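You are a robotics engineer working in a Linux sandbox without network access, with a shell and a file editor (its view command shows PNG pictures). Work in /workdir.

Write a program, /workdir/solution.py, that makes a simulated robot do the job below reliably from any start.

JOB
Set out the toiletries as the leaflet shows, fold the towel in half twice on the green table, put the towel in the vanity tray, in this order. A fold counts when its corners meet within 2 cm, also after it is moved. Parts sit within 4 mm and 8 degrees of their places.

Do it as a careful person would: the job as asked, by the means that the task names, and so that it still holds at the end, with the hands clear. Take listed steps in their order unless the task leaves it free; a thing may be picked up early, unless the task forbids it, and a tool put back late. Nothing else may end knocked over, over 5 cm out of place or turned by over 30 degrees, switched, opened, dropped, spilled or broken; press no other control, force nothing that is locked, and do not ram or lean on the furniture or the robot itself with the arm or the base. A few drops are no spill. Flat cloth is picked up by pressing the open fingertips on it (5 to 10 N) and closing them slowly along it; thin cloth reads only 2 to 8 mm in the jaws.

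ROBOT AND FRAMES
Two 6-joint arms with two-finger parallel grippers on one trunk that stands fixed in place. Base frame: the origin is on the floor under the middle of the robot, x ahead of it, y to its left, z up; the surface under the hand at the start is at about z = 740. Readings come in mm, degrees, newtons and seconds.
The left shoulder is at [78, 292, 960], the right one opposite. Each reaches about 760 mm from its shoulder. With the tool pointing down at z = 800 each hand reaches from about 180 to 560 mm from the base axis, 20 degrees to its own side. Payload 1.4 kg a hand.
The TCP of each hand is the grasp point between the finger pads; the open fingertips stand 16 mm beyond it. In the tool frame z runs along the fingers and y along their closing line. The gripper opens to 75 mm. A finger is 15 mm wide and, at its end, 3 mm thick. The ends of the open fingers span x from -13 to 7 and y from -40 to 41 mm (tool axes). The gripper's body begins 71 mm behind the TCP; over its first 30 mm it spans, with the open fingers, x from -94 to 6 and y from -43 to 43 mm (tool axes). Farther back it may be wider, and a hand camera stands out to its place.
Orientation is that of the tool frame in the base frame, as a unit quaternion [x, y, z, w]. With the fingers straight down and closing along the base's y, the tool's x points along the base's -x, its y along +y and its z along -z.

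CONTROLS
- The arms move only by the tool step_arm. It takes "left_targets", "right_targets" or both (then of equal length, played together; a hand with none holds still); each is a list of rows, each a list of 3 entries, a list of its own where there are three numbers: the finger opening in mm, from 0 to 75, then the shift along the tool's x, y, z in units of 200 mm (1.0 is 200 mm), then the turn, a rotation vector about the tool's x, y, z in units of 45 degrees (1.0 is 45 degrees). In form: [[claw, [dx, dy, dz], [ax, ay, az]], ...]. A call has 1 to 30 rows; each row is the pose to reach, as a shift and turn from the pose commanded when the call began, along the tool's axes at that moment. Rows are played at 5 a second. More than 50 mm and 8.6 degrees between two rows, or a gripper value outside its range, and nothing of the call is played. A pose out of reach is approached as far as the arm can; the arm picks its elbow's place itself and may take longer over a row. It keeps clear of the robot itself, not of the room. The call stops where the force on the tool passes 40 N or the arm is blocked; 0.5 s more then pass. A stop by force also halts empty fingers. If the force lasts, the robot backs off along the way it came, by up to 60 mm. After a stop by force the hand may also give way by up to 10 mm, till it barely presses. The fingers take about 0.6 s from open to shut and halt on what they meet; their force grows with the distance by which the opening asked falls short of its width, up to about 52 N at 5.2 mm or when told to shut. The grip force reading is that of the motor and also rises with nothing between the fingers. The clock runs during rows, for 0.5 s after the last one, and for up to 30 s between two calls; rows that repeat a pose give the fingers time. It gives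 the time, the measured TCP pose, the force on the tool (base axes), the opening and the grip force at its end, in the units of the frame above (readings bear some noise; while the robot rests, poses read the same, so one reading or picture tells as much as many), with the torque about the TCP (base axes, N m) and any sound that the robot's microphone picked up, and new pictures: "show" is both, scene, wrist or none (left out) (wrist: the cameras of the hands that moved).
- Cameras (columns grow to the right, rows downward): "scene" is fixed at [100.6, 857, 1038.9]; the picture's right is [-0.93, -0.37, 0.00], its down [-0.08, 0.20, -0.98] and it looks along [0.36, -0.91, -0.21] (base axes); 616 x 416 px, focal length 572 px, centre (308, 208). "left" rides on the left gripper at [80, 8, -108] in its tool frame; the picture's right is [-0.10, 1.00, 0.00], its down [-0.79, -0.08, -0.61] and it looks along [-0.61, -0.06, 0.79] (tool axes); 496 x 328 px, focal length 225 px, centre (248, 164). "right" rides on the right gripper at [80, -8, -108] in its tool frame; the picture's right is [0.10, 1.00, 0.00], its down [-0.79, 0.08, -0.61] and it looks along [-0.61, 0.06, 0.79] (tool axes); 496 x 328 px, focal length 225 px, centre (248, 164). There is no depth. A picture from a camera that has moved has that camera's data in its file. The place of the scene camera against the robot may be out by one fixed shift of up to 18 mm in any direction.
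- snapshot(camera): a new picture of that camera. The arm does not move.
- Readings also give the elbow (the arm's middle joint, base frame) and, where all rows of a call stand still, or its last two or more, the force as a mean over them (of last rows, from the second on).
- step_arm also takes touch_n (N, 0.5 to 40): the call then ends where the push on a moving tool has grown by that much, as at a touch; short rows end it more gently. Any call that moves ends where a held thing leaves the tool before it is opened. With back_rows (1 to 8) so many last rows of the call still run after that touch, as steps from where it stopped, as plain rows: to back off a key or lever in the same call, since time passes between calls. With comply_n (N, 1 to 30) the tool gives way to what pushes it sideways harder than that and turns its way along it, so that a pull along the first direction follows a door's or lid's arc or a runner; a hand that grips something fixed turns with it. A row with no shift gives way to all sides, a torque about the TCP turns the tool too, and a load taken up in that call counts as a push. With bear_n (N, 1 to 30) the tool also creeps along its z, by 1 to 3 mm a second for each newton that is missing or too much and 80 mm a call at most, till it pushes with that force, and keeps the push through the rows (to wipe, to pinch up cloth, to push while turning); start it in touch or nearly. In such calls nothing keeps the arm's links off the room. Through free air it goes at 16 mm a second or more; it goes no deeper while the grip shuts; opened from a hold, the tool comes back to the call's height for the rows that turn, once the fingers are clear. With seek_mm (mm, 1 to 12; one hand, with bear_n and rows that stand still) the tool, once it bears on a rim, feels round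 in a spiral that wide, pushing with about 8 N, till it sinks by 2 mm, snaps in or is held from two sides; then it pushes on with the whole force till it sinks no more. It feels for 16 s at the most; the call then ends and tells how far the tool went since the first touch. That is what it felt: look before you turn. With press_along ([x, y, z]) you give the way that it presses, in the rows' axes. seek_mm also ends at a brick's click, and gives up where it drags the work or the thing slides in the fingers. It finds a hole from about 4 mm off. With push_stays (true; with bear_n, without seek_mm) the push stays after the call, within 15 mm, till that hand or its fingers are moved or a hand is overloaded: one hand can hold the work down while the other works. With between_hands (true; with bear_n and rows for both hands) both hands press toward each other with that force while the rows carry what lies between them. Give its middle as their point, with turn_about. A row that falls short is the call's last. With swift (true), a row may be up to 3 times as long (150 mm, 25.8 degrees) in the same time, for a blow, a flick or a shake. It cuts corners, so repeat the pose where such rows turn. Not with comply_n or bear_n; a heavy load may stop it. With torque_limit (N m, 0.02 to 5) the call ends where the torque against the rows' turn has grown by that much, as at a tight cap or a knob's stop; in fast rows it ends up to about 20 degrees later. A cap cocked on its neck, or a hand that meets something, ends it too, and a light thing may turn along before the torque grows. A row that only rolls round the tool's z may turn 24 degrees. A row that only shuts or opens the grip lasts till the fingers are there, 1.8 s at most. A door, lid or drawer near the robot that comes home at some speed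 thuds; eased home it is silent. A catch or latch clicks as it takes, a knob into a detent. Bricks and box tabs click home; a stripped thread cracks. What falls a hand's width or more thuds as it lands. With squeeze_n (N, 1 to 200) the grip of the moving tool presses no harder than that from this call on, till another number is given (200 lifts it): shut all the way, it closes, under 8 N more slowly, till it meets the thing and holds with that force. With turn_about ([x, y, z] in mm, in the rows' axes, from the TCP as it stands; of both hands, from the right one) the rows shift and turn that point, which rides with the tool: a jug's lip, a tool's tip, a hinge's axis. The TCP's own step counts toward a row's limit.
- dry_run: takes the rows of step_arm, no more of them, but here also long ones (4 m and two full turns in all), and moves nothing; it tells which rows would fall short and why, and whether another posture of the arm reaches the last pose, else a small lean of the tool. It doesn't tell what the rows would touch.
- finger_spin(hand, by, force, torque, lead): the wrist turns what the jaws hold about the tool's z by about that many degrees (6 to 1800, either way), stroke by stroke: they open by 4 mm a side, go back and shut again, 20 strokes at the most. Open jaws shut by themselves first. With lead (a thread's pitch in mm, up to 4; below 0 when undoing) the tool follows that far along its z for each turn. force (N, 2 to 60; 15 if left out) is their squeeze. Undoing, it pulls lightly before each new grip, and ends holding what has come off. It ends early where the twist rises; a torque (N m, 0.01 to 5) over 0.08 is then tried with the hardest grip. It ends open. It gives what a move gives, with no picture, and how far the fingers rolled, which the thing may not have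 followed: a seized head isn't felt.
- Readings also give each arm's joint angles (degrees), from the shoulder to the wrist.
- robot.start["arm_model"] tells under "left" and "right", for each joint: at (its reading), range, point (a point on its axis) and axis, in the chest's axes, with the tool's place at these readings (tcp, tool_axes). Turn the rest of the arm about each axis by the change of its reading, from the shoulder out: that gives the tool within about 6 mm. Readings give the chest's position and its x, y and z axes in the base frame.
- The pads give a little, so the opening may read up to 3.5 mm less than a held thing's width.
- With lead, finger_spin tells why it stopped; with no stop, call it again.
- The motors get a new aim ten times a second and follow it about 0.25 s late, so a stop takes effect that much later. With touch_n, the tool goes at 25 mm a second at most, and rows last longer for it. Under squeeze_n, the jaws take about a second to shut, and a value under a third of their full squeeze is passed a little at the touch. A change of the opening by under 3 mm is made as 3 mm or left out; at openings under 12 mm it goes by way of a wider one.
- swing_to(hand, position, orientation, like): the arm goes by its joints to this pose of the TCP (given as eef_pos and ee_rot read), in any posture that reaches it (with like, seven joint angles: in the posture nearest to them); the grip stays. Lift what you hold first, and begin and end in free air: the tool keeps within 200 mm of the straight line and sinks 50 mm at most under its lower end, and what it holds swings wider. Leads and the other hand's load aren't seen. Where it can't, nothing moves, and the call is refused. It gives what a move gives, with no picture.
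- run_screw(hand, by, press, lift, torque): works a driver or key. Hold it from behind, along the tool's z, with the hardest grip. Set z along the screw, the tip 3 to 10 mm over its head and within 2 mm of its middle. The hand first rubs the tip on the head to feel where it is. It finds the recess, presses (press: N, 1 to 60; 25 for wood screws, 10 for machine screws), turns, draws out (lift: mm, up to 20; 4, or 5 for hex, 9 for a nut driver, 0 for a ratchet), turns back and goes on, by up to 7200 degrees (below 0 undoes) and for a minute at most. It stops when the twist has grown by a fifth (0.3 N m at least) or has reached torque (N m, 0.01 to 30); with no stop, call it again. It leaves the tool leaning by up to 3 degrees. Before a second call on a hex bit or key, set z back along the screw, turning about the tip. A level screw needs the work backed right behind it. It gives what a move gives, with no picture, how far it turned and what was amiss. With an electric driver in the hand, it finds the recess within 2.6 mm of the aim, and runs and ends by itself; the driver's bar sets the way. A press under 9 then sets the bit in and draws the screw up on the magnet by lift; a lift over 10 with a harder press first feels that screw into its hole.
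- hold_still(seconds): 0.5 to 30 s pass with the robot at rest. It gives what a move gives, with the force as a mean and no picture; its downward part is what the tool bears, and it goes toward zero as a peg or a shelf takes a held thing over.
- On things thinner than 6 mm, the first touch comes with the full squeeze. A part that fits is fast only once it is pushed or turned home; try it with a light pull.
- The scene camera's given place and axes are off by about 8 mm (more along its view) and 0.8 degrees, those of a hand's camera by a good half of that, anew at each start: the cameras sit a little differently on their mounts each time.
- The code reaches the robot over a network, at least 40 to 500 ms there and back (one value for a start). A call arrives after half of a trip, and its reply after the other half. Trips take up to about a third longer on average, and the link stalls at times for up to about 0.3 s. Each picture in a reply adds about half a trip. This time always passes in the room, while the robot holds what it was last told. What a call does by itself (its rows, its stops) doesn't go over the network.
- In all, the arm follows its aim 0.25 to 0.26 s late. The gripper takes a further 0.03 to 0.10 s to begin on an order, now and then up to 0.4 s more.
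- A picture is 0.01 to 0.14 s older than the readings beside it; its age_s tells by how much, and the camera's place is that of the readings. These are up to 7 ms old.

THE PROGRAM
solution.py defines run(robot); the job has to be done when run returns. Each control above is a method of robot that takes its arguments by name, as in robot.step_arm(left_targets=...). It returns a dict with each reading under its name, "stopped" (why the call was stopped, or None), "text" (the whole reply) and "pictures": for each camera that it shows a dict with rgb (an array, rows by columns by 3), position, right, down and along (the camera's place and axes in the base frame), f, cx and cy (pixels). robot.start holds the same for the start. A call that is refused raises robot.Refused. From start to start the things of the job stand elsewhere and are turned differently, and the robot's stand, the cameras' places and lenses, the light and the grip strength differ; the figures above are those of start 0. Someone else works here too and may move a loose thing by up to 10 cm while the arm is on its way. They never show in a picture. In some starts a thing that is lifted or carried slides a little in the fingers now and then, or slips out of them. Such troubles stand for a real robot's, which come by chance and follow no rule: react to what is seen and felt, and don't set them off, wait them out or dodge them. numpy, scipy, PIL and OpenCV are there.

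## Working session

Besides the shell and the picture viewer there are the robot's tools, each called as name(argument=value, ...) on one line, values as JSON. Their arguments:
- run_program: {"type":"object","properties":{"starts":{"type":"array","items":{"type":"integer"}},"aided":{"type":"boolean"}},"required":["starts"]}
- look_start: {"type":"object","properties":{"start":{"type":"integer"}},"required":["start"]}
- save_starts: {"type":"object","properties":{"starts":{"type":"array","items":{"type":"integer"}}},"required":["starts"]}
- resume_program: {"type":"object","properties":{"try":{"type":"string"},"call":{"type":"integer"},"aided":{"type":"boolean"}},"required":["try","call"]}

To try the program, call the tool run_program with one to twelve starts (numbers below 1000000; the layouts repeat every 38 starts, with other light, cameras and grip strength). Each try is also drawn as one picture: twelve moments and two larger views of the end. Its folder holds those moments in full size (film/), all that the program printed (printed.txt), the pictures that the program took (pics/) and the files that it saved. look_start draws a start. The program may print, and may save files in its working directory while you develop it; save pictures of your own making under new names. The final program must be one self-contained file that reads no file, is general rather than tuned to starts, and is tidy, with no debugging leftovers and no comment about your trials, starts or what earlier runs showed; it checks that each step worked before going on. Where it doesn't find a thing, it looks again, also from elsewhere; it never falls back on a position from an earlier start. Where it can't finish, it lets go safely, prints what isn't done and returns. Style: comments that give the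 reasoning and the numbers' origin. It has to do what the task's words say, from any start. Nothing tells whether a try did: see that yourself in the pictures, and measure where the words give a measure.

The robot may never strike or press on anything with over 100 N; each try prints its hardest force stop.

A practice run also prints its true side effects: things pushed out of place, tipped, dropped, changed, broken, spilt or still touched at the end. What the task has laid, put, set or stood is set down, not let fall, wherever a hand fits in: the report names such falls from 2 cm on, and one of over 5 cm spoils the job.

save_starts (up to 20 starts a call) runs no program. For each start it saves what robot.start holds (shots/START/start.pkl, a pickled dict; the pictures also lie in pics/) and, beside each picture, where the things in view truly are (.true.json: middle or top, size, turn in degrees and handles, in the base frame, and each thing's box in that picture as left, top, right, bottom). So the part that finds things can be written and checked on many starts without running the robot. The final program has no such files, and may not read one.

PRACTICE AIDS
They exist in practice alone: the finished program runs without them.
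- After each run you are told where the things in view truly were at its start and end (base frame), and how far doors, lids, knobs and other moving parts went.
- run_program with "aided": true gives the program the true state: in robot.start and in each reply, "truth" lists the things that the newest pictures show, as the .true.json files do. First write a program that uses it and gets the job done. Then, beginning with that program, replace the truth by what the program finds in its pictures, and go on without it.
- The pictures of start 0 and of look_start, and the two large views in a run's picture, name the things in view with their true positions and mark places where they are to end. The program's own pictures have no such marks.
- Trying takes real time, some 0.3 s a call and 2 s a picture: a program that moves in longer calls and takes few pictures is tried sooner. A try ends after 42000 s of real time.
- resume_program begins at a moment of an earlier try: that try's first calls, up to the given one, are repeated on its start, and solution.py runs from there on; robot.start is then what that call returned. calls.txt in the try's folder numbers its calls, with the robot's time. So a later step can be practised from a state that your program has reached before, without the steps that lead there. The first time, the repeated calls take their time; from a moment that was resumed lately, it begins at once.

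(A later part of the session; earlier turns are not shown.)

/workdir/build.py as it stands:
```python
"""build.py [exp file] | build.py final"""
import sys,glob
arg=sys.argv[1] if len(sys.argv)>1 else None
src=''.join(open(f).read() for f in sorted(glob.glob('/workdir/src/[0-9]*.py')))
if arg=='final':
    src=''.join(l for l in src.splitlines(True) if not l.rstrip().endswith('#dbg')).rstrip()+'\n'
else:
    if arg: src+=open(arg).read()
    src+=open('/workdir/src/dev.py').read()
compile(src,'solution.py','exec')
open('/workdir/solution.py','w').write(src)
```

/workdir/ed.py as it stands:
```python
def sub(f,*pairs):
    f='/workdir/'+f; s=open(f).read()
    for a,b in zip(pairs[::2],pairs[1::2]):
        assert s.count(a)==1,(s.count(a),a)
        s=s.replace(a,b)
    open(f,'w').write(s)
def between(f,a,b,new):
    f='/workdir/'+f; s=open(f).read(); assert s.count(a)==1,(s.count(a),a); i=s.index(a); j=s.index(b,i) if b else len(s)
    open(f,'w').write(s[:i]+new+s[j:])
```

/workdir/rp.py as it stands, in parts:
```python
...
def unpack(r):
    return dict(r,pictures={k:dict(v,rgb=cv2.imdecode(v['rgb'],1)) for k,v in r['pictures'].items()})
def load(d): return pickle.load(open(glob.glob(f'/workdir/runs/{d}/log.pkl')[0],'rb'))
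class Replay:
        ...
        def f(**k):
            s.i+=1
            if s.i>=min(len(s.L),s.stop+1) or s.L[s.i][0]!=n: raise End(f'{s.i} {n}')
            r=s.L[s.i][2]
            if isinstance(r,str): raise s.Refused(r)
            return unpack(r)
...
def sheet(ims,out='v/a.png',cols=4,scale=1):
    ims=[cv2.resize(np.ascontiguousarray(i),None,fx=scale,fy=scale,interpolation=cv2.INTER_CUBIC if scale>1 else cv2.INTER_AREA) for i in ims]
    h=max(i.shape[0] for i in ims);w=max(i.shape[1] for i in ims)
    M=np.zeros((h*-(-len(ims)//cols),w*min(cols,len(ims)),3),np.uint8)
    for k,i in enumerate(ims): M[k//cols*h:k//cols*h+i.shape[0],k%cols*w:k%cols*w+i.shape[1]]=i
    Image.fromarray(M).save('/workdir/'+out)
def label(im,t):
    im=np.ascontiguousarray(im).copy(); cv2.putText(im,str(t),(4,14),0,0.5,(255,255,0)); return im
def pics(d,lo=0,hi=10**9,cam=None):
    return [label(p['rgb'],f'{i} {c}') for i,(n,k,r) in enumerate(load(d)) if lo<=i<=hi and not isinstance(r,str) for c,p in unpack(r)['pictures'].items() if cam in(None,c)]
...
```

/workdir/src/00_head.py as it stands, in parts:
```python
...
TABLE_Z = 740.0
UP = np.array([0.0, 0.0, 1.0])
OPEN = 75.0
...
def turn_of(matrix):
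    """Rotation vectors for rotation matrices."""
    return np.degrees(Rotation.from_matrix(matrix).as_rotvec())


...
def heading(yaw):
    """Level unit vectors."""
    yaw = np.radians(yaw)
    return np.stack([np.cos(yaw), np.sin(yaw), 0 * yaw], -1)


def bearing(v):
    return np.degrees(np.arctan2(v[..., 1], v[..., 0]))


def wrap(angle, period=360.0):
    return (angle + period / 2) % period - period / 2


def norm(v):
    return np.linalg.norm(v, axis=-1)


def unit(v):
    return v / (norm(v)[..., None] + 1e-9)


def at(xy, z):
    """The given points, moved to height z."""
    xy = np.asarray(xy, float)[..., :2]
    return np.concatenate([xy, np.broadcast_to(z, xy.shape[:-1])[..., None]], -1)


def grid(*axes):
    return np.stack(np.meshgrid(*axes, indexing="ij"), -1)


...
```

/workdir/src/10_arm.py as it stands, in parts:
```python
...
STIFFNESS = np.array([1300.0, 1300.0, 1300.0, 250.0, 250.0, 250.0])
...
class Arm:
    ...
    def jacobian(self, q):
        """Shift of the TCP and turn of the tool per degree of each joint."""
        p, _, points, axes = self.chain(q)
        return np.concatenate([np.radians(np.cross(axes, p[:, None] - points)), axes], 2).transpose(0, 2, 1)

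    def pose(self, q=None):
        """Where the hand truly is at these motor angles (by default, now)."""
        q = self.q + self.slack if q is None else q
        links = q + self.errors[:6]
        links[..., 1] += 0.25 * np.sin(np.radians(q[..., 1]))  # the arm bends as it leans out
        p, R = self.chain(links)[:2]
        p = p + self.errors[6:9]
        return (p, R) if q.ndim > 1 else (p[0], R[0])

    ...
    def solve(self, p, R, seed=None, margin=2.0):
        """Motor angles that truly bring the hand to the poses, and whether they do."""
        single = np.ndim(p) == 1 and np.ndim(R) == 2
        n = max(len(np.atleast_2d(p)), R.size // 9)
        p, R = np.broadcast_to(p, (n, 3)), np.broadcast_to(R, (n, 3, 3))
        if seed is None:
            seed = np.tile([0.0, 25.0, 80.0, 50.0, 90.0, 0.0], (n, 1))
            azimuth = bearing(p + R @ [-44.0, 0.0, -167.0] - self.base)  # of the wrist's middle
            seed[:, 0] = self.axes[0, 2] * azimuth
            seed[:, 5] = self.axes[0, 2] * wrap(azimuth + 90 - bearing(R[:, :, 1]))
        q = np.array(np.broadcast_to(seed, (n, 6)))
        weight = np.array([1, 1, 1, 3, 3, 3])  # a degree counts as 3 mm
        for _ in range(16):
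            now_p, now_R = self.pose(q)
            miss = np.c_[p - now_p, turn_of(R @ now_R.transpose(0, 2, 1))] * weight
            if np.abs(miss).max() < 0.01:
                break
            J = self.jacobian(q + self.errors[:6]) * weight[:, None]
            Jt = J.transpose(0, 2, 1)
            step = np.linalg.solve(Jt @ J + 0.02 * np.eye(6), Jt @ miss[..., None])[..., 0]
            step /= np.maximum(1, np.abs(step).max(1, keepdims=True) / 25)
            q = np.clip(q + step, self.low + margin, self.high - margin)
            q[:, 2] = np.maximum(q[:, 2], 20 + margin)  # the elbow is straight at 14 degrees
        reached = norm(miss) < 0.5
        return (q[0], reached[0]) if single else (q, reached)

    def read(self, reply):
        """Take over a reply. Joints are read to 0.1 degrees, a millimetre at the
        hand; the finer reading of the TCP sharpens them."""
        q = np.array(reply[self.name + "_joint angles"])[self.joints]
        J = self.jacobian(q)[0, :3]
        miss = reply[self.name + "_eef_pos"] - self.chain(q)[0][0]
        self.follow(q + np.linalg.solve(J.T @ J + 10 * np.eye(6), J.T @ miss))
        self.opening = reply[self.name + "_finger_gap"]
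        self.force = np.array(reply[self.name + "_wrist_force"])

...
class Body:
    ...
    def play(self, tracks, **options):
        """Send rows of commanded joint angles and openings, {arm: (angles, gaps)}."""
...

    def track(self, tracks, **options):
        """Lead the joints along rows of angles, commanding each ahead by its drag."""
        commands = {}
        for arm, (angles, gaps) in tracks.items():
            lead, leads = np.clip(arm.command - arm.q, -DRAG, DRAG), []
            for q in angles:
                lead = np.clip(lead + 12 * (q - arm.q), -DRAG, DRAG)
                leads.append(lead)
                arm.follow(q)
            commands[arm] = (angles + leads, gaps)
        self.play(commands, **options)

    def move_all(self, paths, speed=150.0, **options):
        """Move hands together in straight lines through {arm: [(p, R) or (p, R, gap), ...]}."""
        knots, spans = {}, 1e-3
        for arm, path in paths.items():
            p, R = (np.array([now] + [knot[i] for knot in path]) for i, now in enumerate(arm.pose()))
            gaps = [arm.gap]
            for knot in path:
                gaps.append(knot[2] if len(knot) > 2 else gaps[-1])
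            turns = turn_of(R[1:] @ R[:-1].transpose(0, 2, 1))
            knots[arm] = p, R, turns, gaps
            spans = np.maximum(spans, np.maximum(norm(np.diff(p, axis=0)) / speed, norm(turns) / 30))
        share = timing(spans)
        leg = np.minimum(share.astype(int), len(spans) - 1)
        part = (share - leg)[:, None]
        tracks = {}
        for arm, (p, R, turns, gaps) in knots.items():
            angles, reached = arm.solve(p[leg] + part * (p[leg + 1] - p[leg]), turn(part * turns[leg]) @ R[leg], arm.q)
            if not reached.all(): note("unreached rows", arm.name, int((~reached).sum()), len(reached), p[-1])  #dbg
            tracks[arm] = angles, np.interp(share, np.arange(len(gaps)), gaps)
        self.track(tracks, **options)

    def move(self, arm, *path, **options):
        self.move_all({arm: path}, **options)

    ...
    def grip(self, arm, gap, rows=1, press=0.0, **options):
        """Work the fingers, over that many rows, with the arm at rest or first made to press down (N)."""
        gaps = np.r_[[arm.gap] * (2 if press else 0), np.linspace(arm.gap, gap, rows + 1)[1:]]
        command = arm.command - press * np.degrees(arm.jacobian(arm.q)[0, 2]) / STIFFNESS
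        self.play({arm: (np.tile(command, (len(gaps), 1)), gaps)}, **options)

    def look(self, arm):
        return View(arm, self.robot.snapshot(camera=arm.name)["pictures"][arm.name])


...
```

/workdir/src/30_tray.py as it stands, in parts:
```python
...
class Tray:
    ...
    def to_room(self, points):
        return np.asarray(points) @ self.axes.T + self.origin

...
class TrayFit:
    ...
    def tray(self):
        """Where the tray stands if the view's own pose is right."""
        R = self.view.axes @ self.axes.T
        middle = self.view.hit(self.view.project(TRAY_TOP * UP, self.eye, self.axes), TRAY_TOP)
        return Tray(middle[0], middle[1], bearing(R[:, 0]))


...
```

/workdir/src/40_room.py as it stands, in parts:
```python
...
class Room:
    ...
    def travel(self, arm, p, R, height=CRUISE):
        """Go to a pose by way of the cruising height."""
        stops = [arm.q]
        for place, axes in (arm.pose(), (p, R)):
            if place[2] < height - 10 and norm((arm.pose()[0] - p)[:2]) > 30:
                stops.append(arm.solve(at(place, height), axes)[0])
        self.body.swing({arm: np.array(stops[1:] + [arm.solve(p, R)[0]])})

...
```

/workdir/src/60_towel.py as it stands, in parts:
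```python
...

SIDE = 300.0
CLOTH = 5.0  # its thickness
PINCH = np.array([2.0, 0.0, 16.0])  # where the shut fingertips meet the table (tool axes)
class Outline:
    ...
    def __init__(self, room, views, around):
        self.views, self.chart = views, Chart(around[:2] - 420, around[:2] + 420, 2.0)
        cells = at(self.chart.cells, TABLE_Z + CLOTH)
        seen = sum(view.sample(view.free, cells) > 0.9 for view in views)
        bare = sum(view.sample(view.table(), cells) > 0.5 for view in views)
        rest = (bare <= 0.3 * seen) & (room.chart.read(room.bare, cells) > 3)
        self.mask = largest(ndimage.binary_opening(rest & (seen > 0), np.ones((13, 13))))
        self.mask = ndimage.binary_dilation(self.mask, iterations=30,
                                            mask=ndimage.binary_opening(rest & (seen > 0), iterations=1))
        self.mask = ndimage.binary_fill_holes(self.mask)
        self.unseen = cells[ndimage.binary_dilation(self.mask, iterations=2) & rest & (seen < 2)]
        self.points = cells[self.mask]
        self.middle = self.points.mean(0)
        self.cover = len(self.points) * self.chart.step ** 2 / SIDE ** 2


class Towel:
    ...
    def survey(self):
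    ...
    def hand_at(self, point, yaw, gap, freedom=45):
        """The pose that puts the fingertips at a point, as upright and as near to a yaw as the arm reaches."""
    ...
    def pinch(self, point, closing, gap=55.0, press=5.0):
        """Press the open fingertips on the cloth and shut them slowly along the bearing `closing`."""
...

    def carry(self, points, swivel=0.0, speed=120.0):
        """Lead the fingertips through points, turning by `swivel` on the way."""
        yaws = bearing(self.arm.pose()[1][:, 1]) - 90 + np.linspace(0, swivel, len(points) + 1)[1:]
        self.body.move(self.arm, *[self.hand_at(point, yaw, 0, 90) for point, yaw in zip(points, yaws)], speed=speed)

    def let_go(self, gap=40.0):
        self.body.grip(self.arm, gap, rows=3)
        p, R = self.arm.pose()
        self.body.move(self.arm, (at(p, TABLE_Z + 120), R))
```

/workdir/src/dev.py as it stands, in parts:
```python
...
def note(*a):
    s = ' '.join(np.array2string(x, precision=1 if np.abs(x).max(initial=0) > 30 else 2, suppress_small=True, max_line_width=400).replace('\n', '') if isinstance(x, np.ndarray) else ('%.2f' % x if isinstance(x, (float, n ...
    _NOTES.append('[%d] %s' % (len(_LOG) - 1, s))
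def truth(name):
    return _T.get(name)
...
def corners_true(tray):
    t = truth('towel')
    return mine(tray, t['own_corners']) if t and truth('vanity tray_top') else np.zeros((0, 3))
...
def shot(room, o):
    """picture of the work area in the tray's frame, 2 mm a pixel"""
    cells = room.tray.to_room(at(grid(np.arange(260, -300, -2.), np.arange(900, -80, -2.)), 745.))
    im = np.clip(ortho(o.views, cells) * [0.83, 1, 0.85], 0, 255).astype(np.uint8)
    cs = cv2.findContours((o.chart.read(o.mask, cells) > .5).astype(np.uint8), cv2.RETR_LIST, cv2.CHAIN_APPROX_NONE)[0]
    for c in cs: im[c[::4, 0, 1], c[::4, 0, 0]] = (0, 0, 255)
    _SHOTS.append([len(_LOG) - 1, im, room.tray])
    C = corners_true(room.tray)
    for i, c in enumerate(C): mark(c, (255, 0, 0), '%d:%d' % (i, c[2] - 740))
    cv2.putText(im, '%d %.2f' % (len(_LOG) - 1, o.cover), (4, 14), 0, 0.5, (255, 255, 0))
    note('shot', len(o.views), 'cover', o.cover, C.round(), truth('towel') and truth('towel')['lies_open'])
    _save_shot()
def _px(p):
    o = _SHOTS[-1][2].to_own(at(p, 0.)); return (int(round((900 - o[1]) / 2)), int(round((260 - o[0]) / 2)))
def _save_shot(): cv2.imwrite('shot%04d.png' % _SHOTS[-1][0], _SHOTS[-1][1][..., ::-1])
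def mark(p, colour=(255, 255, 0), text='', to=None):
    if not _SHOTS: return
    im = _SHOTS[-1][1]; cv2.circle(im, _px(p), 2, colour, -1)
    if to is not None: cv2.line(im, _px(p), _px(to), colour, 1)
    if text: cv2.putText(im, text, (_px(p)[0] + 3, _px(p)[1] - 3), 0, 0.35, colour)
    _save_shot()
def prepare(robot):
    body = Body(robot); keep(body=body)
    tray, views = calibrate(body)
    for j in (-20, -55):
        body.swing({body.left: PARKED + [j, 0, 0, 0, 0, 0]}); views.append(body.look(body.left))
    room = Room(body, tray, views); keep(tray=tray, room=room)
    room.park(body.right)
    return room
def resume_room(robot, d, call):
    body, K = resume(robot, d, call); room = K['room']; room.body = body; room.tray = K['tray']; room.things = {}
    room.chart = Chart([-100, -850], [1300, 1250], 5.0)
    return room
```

View /workdir/v/a.png

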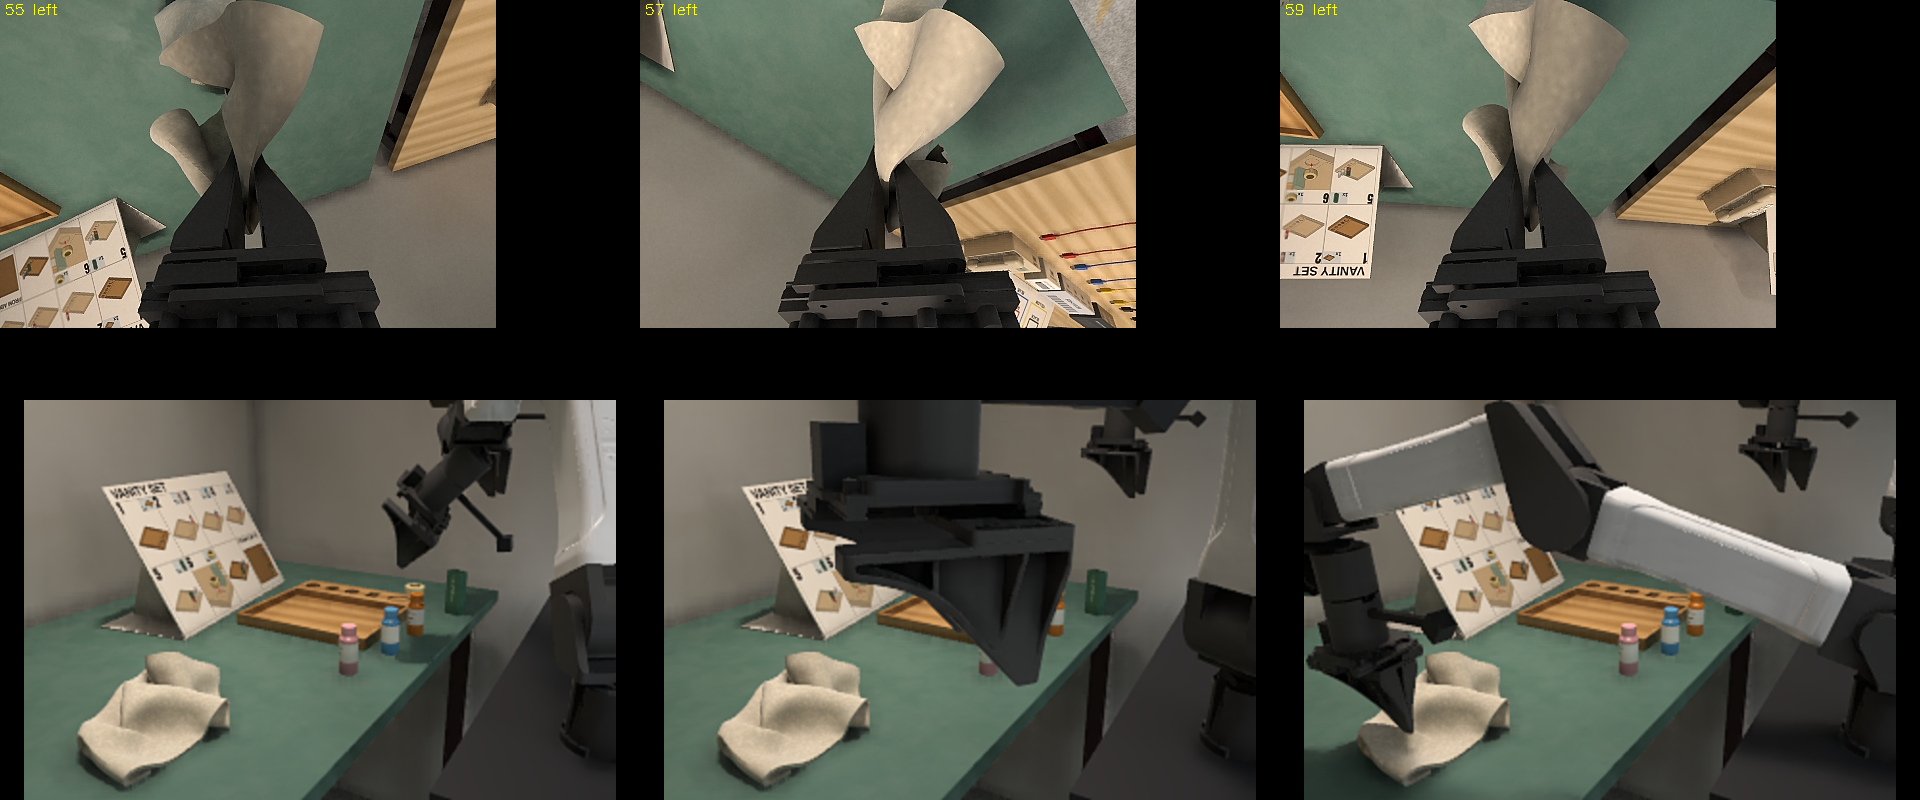

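```bash
cd /workdir && python3 - <<'EOF'
from ed import *
between('src/10_arm.py','        q = np.array(np.broadcast_to(seed, (n, 6)))','    def read(self','''        q, miss = self.converge(np.broadcast_to(seed, (n, 6)), p, R, 3.0, margin)
        reached = miss < 0.5
        if not reached.all():  # then the place matters more than the tilt
            q[~reached] = self.converge(q[~reached], p[~reached], R[~reached], 0.3, margin)[0]
        return (q[0], reached[0]) if single else (q, reached)

    def converge(self, q, p, R, mm_per_degree, margin):
        """Damped Newton steps within the joints' ranges. Returns the angles and what they miss by."""
        weight = np.repeat([1, mm_per_degree], 3)
        low, high = self.low + margin, self.high - margin
        low[2] = 20 + margin  # the elbow is straight at 14 degrees
        for _ in range(14):
            now_p, now_R = self.pose(q)
            miss = np.c_[p - now_p, turn_of(R @ now_R.transpose(0, 2, 1))] * weight
            if np.abs(miss).max() < 0.01:
                break
            J = self.jacobian(q + self.errors[:6]) * weight[:, None]
            for _ in range(2):  # the second time without the joints that push against their stops
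                Jt = J.transpose(0, 2, 1)
                step = np.linalg.solve(Jt @ J + 0.02 * np.eye(6), Jt @ miss[..., None])[..., 0]
                J = J * ~(((q <= low) & (step < 0)) | ((q >= high) & (step > 0)))[:, None]
            q = np.clip(q + step / np.maximum(1, np.abs(step).max(1, keepdims=True) / 25), low, high)
        return np.array(q), norm(miss)

''')
between('src/10_arm.py','        gaps = np.r_[[arm.gap] * (2 if press','    def look(self','''        gaps = np.r_[[arm.gap] * (2 if press else 0), np.linspace(arm.gap, gap, rows + 1)[1:]]
        lean = -press * np.degrees(arm.jacobian(arm.q)[0, 2]) / STIFFNESS
        self.play({arm: (arm.command + np.outer(np.linspace(0.7, 1, len(gaps)), lean), gaps)}, **options)

''')
sub('src/10_arm.py','''            if not reached.all(): note("unreached rows", arm.name, int((~reached).sum()), len(reached), p[-1])  #dbg''',
'''            if norm(arm.pose(angles)[0] - p[leg] - part * (p[leg + 1] - p[leg])).max() > 2: note("unreached rows", arm.name, int((~reached).sum()), len(reached), p[-1])  #dbg''')
EOF
cat >> src/dev.py <<'EOF'
def st(room, tag, *cams):
    for c in cams or ('scene',): room.body.robot.snapshot(camera=c)
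    L = room.body.left; t = truth('towel')
    note(tag, corners_true(room.tray).round(), t['lies_open'], t['top_z'], 'gap', L.opening, 'tips', L.pose()[0] + L.pose()[1] @ PINCH)
    return corners_true(room.tray)
EOF
cat > exp/e7.py <<'EOF'
def run(robot):
    room = resume_room(robot, '013_start20', 129); T = Towel(room); tray = room.tray
    T.middle = np.array([457, 425, 740.])
    o = T.survey(); C = corners_true(tray)
    want = C[0] + C[2] - C[1]
    n = unit(at(want - C[3], 0)); Lf = norm(at(want - C[3], 0)) / 2; fold = (want + C[3]) / 2
    note('flap', Lf, fold, n)
    g = fold - 15 * n
    mark(g, to=g - Lf * n)
    T.pinch(g, bearing(n))
    T.carry([at(g - 0.2 * Lf * n, 740 + Lf + 40)]); st(room, 'up', 'left', 'scene')
    T.carry([at(g - 1.0 * Lf * n, 740 + 0.5 * Lf)]); st(room, 'in', 'left', 'scene')
    T.carry([at(g - 0.8 * Lf * n, 740 + 25), at(g + 20 * n, 750)]); st(room, 'out', 'left', 'scene')
    T.let_go()
    o = T.survey(); C = corners_true(tray)
    g = C[3] - 20 * n
    mark(g, to=g + 30 * n)
    T.pinch(g, bearing(n))
    T.carry([at(g, 775), at(want, 775), at(want, 750)])
    T.let_go()
    o = T.survey(); C = corners_true(tray)
EOF
python3 build.py exp/e7.py
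```

```text
(no output)
```

resume_program(try="013_start20", call=129, aided=true)

```text
start 20: the program ran to its end; ended at 350 s after 53 calls; force stops 0; side effects: none; picture: runs/014_start20/film.png
truly, at the start (base frame, mm): lotion bottle middle [345.0, -52.0, 779.0], turned -56.0 degrees; mouthwash bottle middle [310.0, -337.0, 779.0], turned -49.0 degrees; bath gel bottle middle [333.0, -175.0, 779.0], turned 53.0 degrees; dental kit middle [319.0, -260.0, 785.0], turned 114.0 degrees; wrapped soap middle [366.0, -526.0, 750.0], turned -54.0 degrees; towel middle [447.0, 196.0, 763.0], its own corners [[444.0, 230.0, 743.0], [530.0, 156.0, 743.0], [480.0, 97.0, 760.0], [348.0, 262.0, 743.0]], 28% lying open; green table top [630.0, 20.0, 740.0], turned -90.0 degrees; vanity tray top [520.0, -241.0, 746.0], turned -90.0 degrees; vanity tray middle [520.0, -275.0, 752.0], turned -90.0 degrees
truly, at the end (base frame, mm): lotion bottle middle [345.0, -52.0, 779.0], turned -56.0 degrees; mouthwash bottle middle [310.0, -337.0, 779.0], turned -49.0 degrees; bath gel bottle middle [333.0, -175.0, 779.0], turned 53.0 degrees; dental kit middle [319.0, -260.0, 785.0], turned 114.0 degrees; wrapped soap middle [366.0, -526.0, 750.0], turned -54.0 degrees; towel middle [356.0, 458.0, 740.0], its own corners [[343.0, 694.0, 748.0], [573.0, 383.0, 743.0], [352.0, 224.0, 743.0], [312.0, 503.0, 743.0]], 85% lying open; green table top [630.0, 20.0, 740.0], turned -90.0 degrees; vanity tray top [520.0, -241.0, 746.0], turned -90.0 degrees; vanity tray middle [520.0, -275.0, 752.0], turned -90.0 degrees
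```

```bash
cd /workdir; cat runs/014*/notes.txt | cut -c1-190; cat > both.py <<'EOF'
"""both.py run lo hi cols scale [cams]: shots and the pictures taken while the fingers held something / scene pictures"""
from rp import *
d=glob.glob('/workdir/runs/'+sys.argv[1])[0]; lo,hi,cols=map(int,sys.argv[2:5]); sc=float(sys.argv[5]); cams=sys.argv[6:] or ['scene','left']
L=load(d.split('/')[-1]); items=[]
for i,(n,k,r) in enumerate(L):
    if lo<=i<=hi and n=='snapshot' and r['pictures'] and k['camera'] in cams and (k['camera']=='scene' or (i+1<len(L) and L[i+1][1].get('camera')=='scene')):
        items.append((i,label(cv2.resize(unpack(r)['pictures'][k['camera']]['rgb'],(490,328)),i)))
items+=[(int(f[-8:-4]),np.array(Image.open(f))) for f in glob.glob(d+'/shot*.png') if lo<=int(f[-8:-4])<=hi]
sheet([im for _,im in sorted(items,key=lambda t:t[0])],cols=cols,scale=sc)
EOF
python3 both.py '014*' 130 999 4 1
```

```text
[139] shot 5 cover 1.12 [[467. 659. 763.] [661. 331. 743.] [433. 179. 743.] [337. 486. 743.]] 0.93
[139] flap 50.22 [288.5 497.  753. ] [-0.97  0.22  0.  ]
[142] pinch [303.1 493.7 753. ] tips [307.8 490.3 742. ] closing 167.13 167.13 pitch 0.00 gap 6.30 [-0.7 -1.8  7.3]
[145] up [[429. 669. 748.] [644. 336. 743.] [406. 196. 743.] [320. 488. 814.]] 0.88 852.00 gap 5.90 tips [312.5 490.1 829.5]
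[148] in [[430. 669. 748.] [644. 336. 743.] [406. 196. 743.] [347. 483. 753.]] 0.85 791.00 gap 5.90 tips [353.5 483.3 765.1]
[151] out [[431. 668. 749.] [644. 336. 743.] [406. 196. 743.] [300. 492. 742.]] 0.94 773.00 gap 5.90 tips [285.  498.4 750.6]
[164] shot 5 cover 1.13 [[431. 668. 749.] [644. 336. 743.] [406. 196. 743.] [307. 492. 743.]] 0.95
[167]    >> step_arm stopped in row 13 (left hand): the held thing left the tool; the commanded pose is now the measured one
[167] STOPPED stopped in row 13 (left hand): the held thing left the tool; the commanded pose is now the measured one
[168] pinch [326.9 487.5 743. ] tips [321.1 485.2 744.8] closing 167.13 167.13 pitch 0.00 gap 5.30 [0.6 0.2 1.6]
[182] shot 5 cover 0.93 [[340. 691. 748.] [569. 379. 743.] [347. 221. 743.] [308. 500. 743.]] 0.85
[182] real 136.51 cpu 2.38
```

View /workdir/v/a.png

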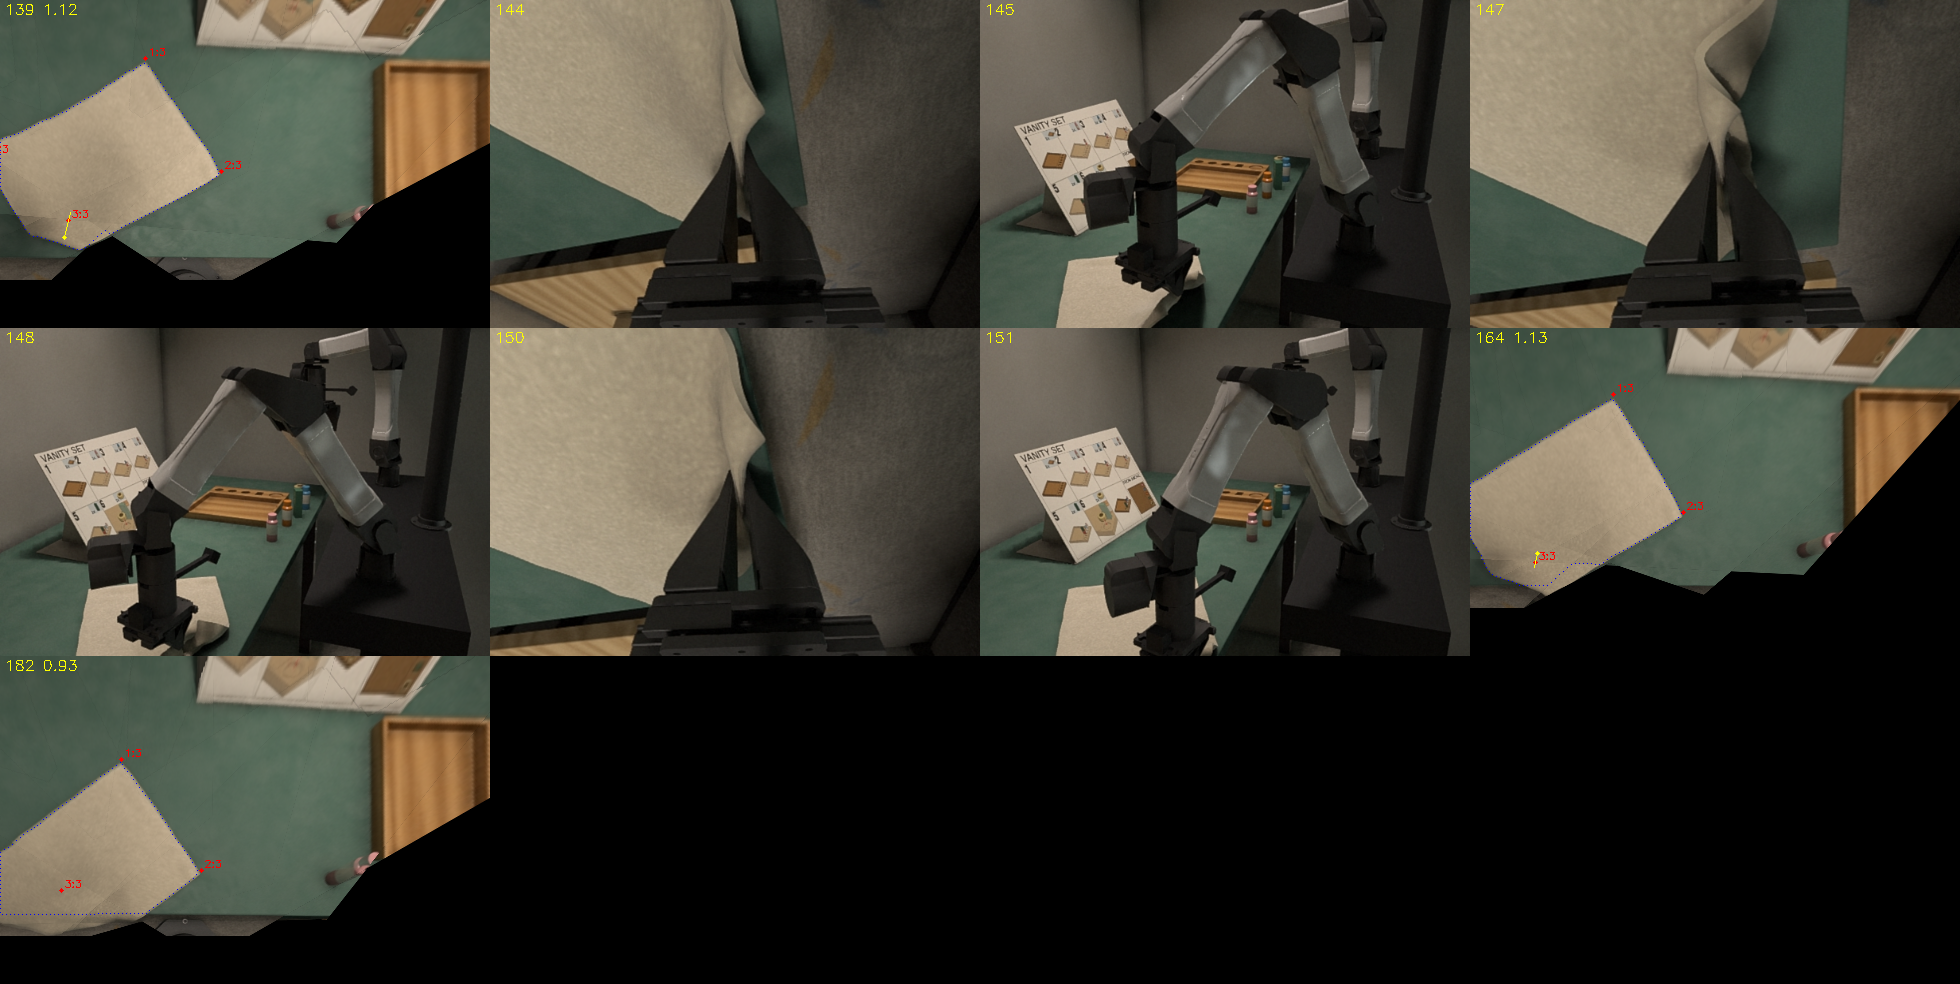

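```bash
cd /workdir && sed -n 140,143p runs/014_start20/calls.txt; python3 -c "
from rp import *
ims=[]
for d,lo,hi in (('013_start1',122,130),('013_start31',124,132),('013_start31',56,66)):
    p=pics(d,lo,hi); ims+=[p[0][:200,60:440],p[-1][:200,60:440]]
sheet(ims,cols=2,scale=2.4)
"
```

```text
140 283.9 s step_arm
141 285.9 s step_arm
142 289.9 s step_arm
143 291.7 s step_arm
```

View /workdir/v/a.png

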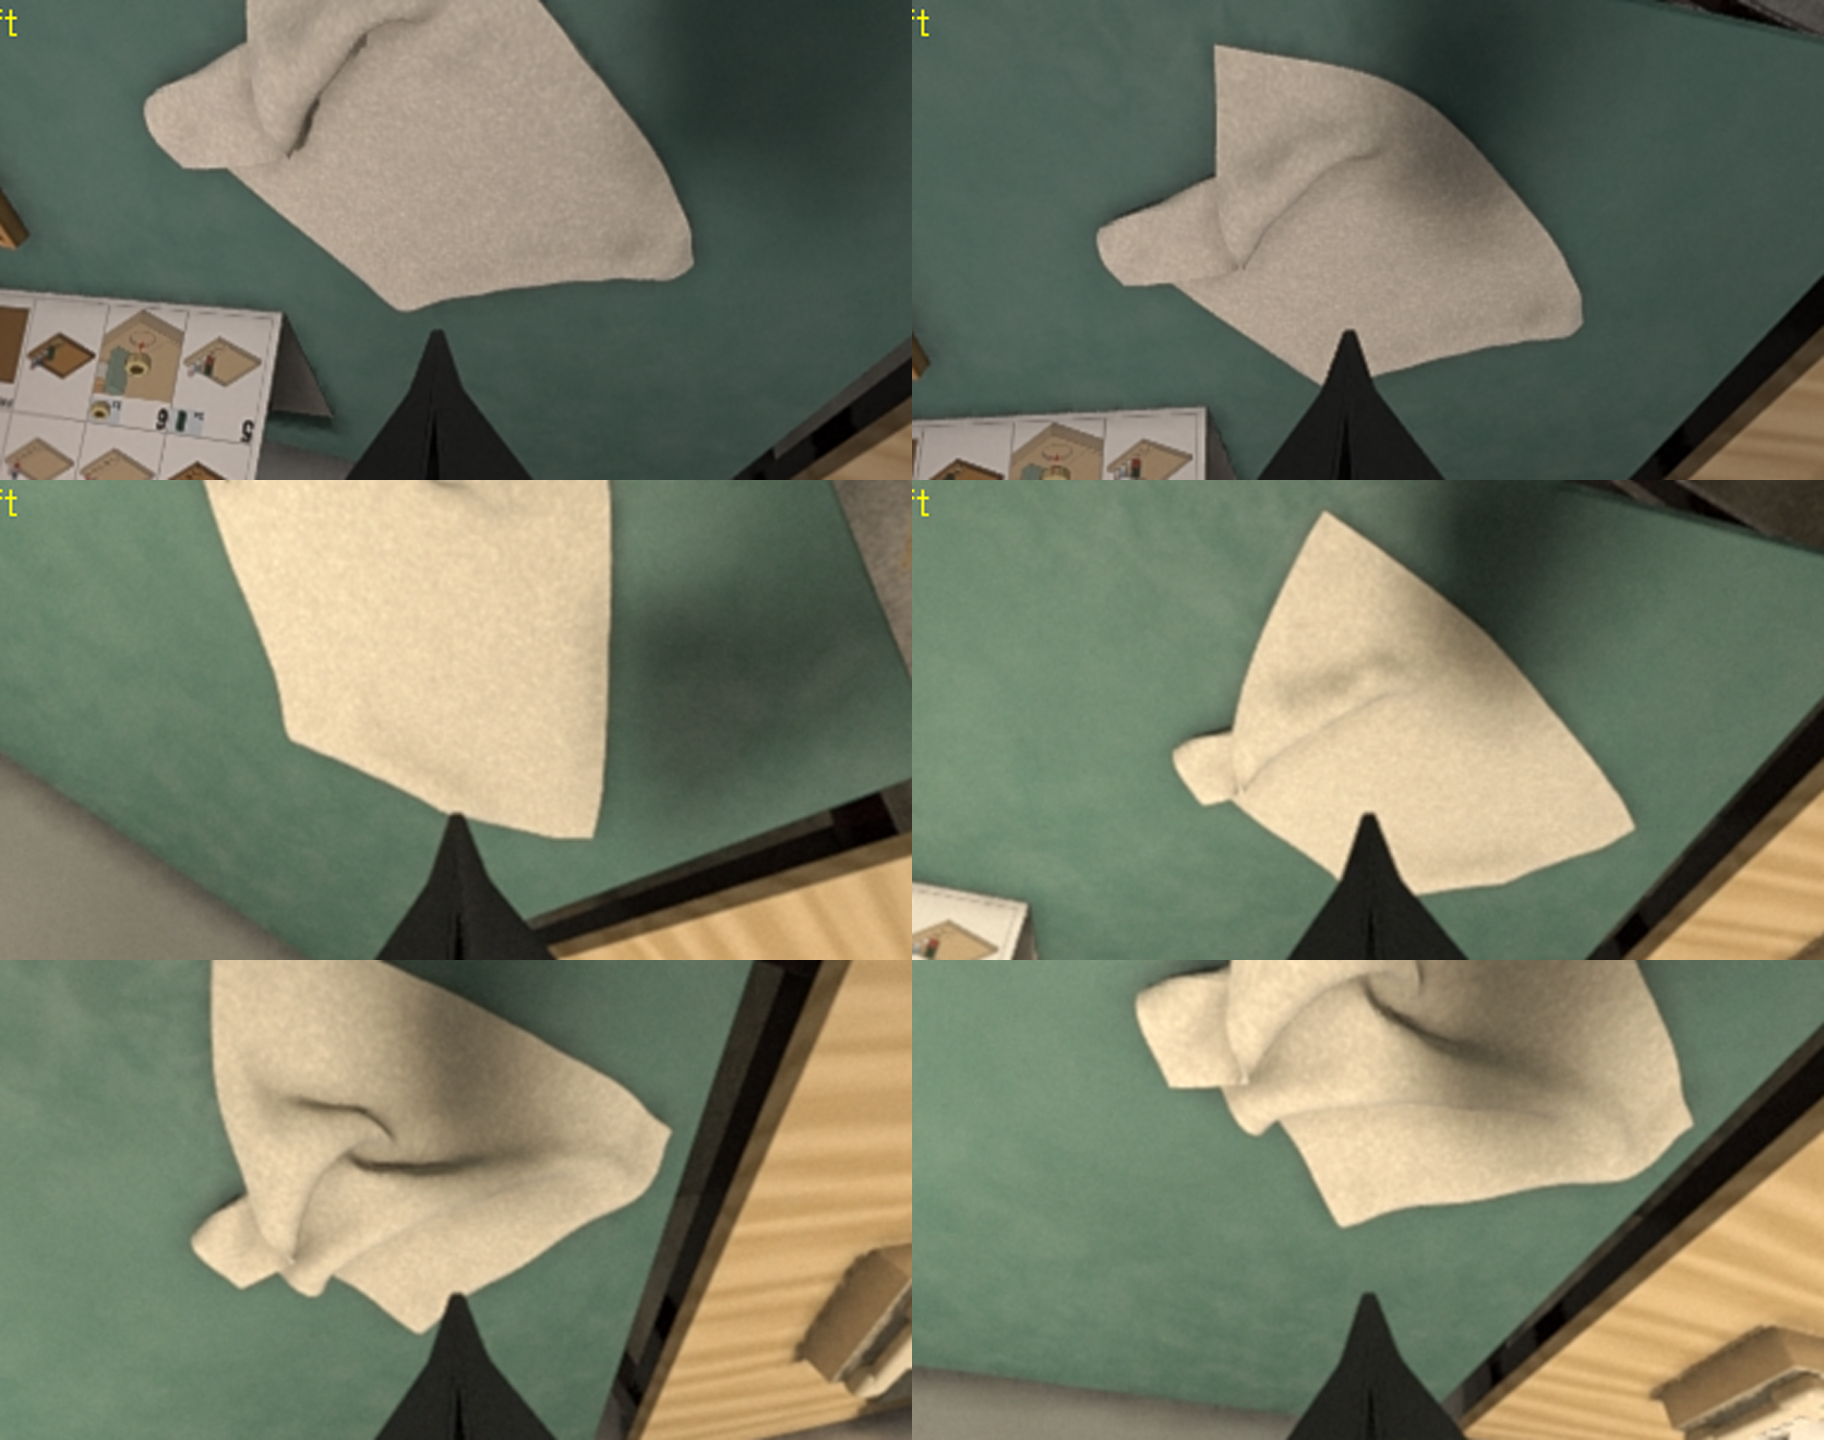

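```bash
cd /workdir && python3 - <<'EOF'
from ed import *
sub('src/10_arm.py','''    def track(self, tracks, **options):
        """Lead the joints along rows of angles, commanding each ahead by its drag."""''','''    def track(self, tracks, press=0.0, **options):
        """Lead the joints along rows of angles, commanding each ahead by its drag."""''',
'commands[arm] = (angles + leads, gaps)','commands[arm] = (angles + leads + press * arm.lean(angles), gaps)',
'''        lean = -press * np.degrees(arm.jacobian(arm.q)[0, 2]) / STIFFNESS
        self.play({arm: (arm.command + np.outer(np.linspace(0.7, 1, len(gaps)), lean), gaps)}, **options)''',
'''        leans = np.outer(np.linspace(0.7, 1, len(gaps)), press * arm.lean(arm.q))
        self.play({arm: (arm.command + leans, gaps)}, **options)''',
'''    def pose(self, q=None):''','''    def lean(self, q):
        """What to add to the commands for each newton that the hand is to press down."""
        return -np.degrees(self.jacobian(q)[:, 2]) / STIFFNESS

    def pose(self, q=None):''')
sub('src/60_towel.py','SIDE = 300.0','SIZE = np.array([395.0, 277.0])','SIDE ** 2','''SIZE.prod()
        ring = max(cv2.findContours(self.mask.astype(np.uint8), cv2.RETR_EXTERNAL, cv2.CHAIN_APPROX_NONE)[0], key=len)
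        ring = ndimage.gaussian_filter1d(cells[ring[:, 0, 1], ring[:, 0, 0]], 1.2, axis=0, mode="wrap")
        way = np.r_[0, np.cumsum(norm(np.diff(ring, axis=0)))]
        # The rim runs anticlockwise in steps of 4 mm.
        self.rim = rim = between(ring, np.interp(np.arange(0, way[-1], 4), way, np.arange(len(way))))
        self.normals = np.cross(unit(np.roll(rim, -2, 0) - np.roll(rim, 2, 0)), UP)
        self.bends = wrap(bearing(np.roll(rim, -9, 0) - np.roll(rim, -2, 0))
                          - bearing(np.roll(rim, 2, 0) - np.roll(rim, 9, 0)))''',
'''    def carry(self''','''    def slide(self, points, swivel=0.0, press=3.0, gap=OPEN, closing=None):
        """Lay the open fingertips on the cloth at the first point and take it along through the others."""
        arm = self.arm
        outward = bearing((points[0] + points[-1]) / 2 - arm.base) - swivel / 2
        yaw = outward if closing is None else outward + wrap(closing + 90 - outward, 180)
        poses = [self.hand_at(at(point, TABLE_Z + 3), yaw + part, gap)
                 for point, part in zip(points, np.linspace(0, swivel, len(points)))]
        p, R = poses[0]
        self.room.travel(arm, p + 90 * UP, R)
        self.body.move(arm, (p + 60 * UP, R, gap), (p, R), speed=90)
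        self.body.move(arm, *poses[1:], speed=90, press=press)
        note("slid", points[-1], "tips", arm.pose()[0] + arm.pose()[1] @ PINCH, arm.force, bearing(arm.pose()[1][:, 1]) - bearing(R[:, 1]))  #dbg
        self.rise()

    def carry(self''','''        self.body.grip(self.arm, gap, rows=3)
''','''        self.body.grip(self.arm, gap, rows=3)
        self.rise()

    def rise(self):
''')
sub('src/dev.py',"np.arange(260, -300, -2.), np.arange(900, -80, -2.)","np.arange(300, -300, -2.), np.arange(1000, 20, -2.)","(900 - o[1])","(1000 - o[1])","(260 - o[0])","(300 - o[0])")
EOF
cat > exp/e8.py <<'EOF'
def run(robot):
    room = prepare(robot); T = Towel(room); tray = room.tray
    lane = tray.to_room(at(grid([-15.], np.arange(260, 850, 10.))[0], 745.))
    lane = lane[norm((lane - T.arm.base)[:, :2]) < 610]
    mid = lane[len(lane) // 2]
    def drag(g, e):
        mark(g, to=e)
        if T.pinch(g, bearing(e - g)):
            try: T.carry([at(g, 775), at(e, 775), at(e, 750)])
            except Slipped: pass
        T.let_go(); T.middle = e - 170 * unit(e - g)
    def slide(g, e, a, press):
        mark(g, (0, 255, 255), '%d %.0fN' % (a, press), to=e)
        T.slide(np.linspace(g, e, 5), a, press); T.middle = T.middle + e - g
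    o = T.survey(); d = heading(tray.yaw + 90)
    note(o.bends.sum(), o.bends.max())
    drag(o.rim[(unit(o.rim - o.middle) @ d).argmax()] - 15 * d, lane[-1])
    o = T.survey()
    g = o.rim[(np.minimum(o.bends, 100) - 40 * unit(o.rim - o.middle) @ d).argmax()]
    drag(g + 15 * unit(o.middle - g), lane[0])
    o = T.survey(); slide(o.middle, mid, 0, 3)
    o = T.survey(); slide(o.middle, o.middle, 80, 3)
    o = T.survey(); slide(o.middle, mid + 120 * d, 0, 1.5)
    o = T.survey(); slide(o.middle, mid - 80 * d, 0, 3)
    o = T.survey(); slide(o.middle, mid, -80, 5)
    T.survey()
EOF
python3 build.py exp/e8.py
```

```text
(no output)
```

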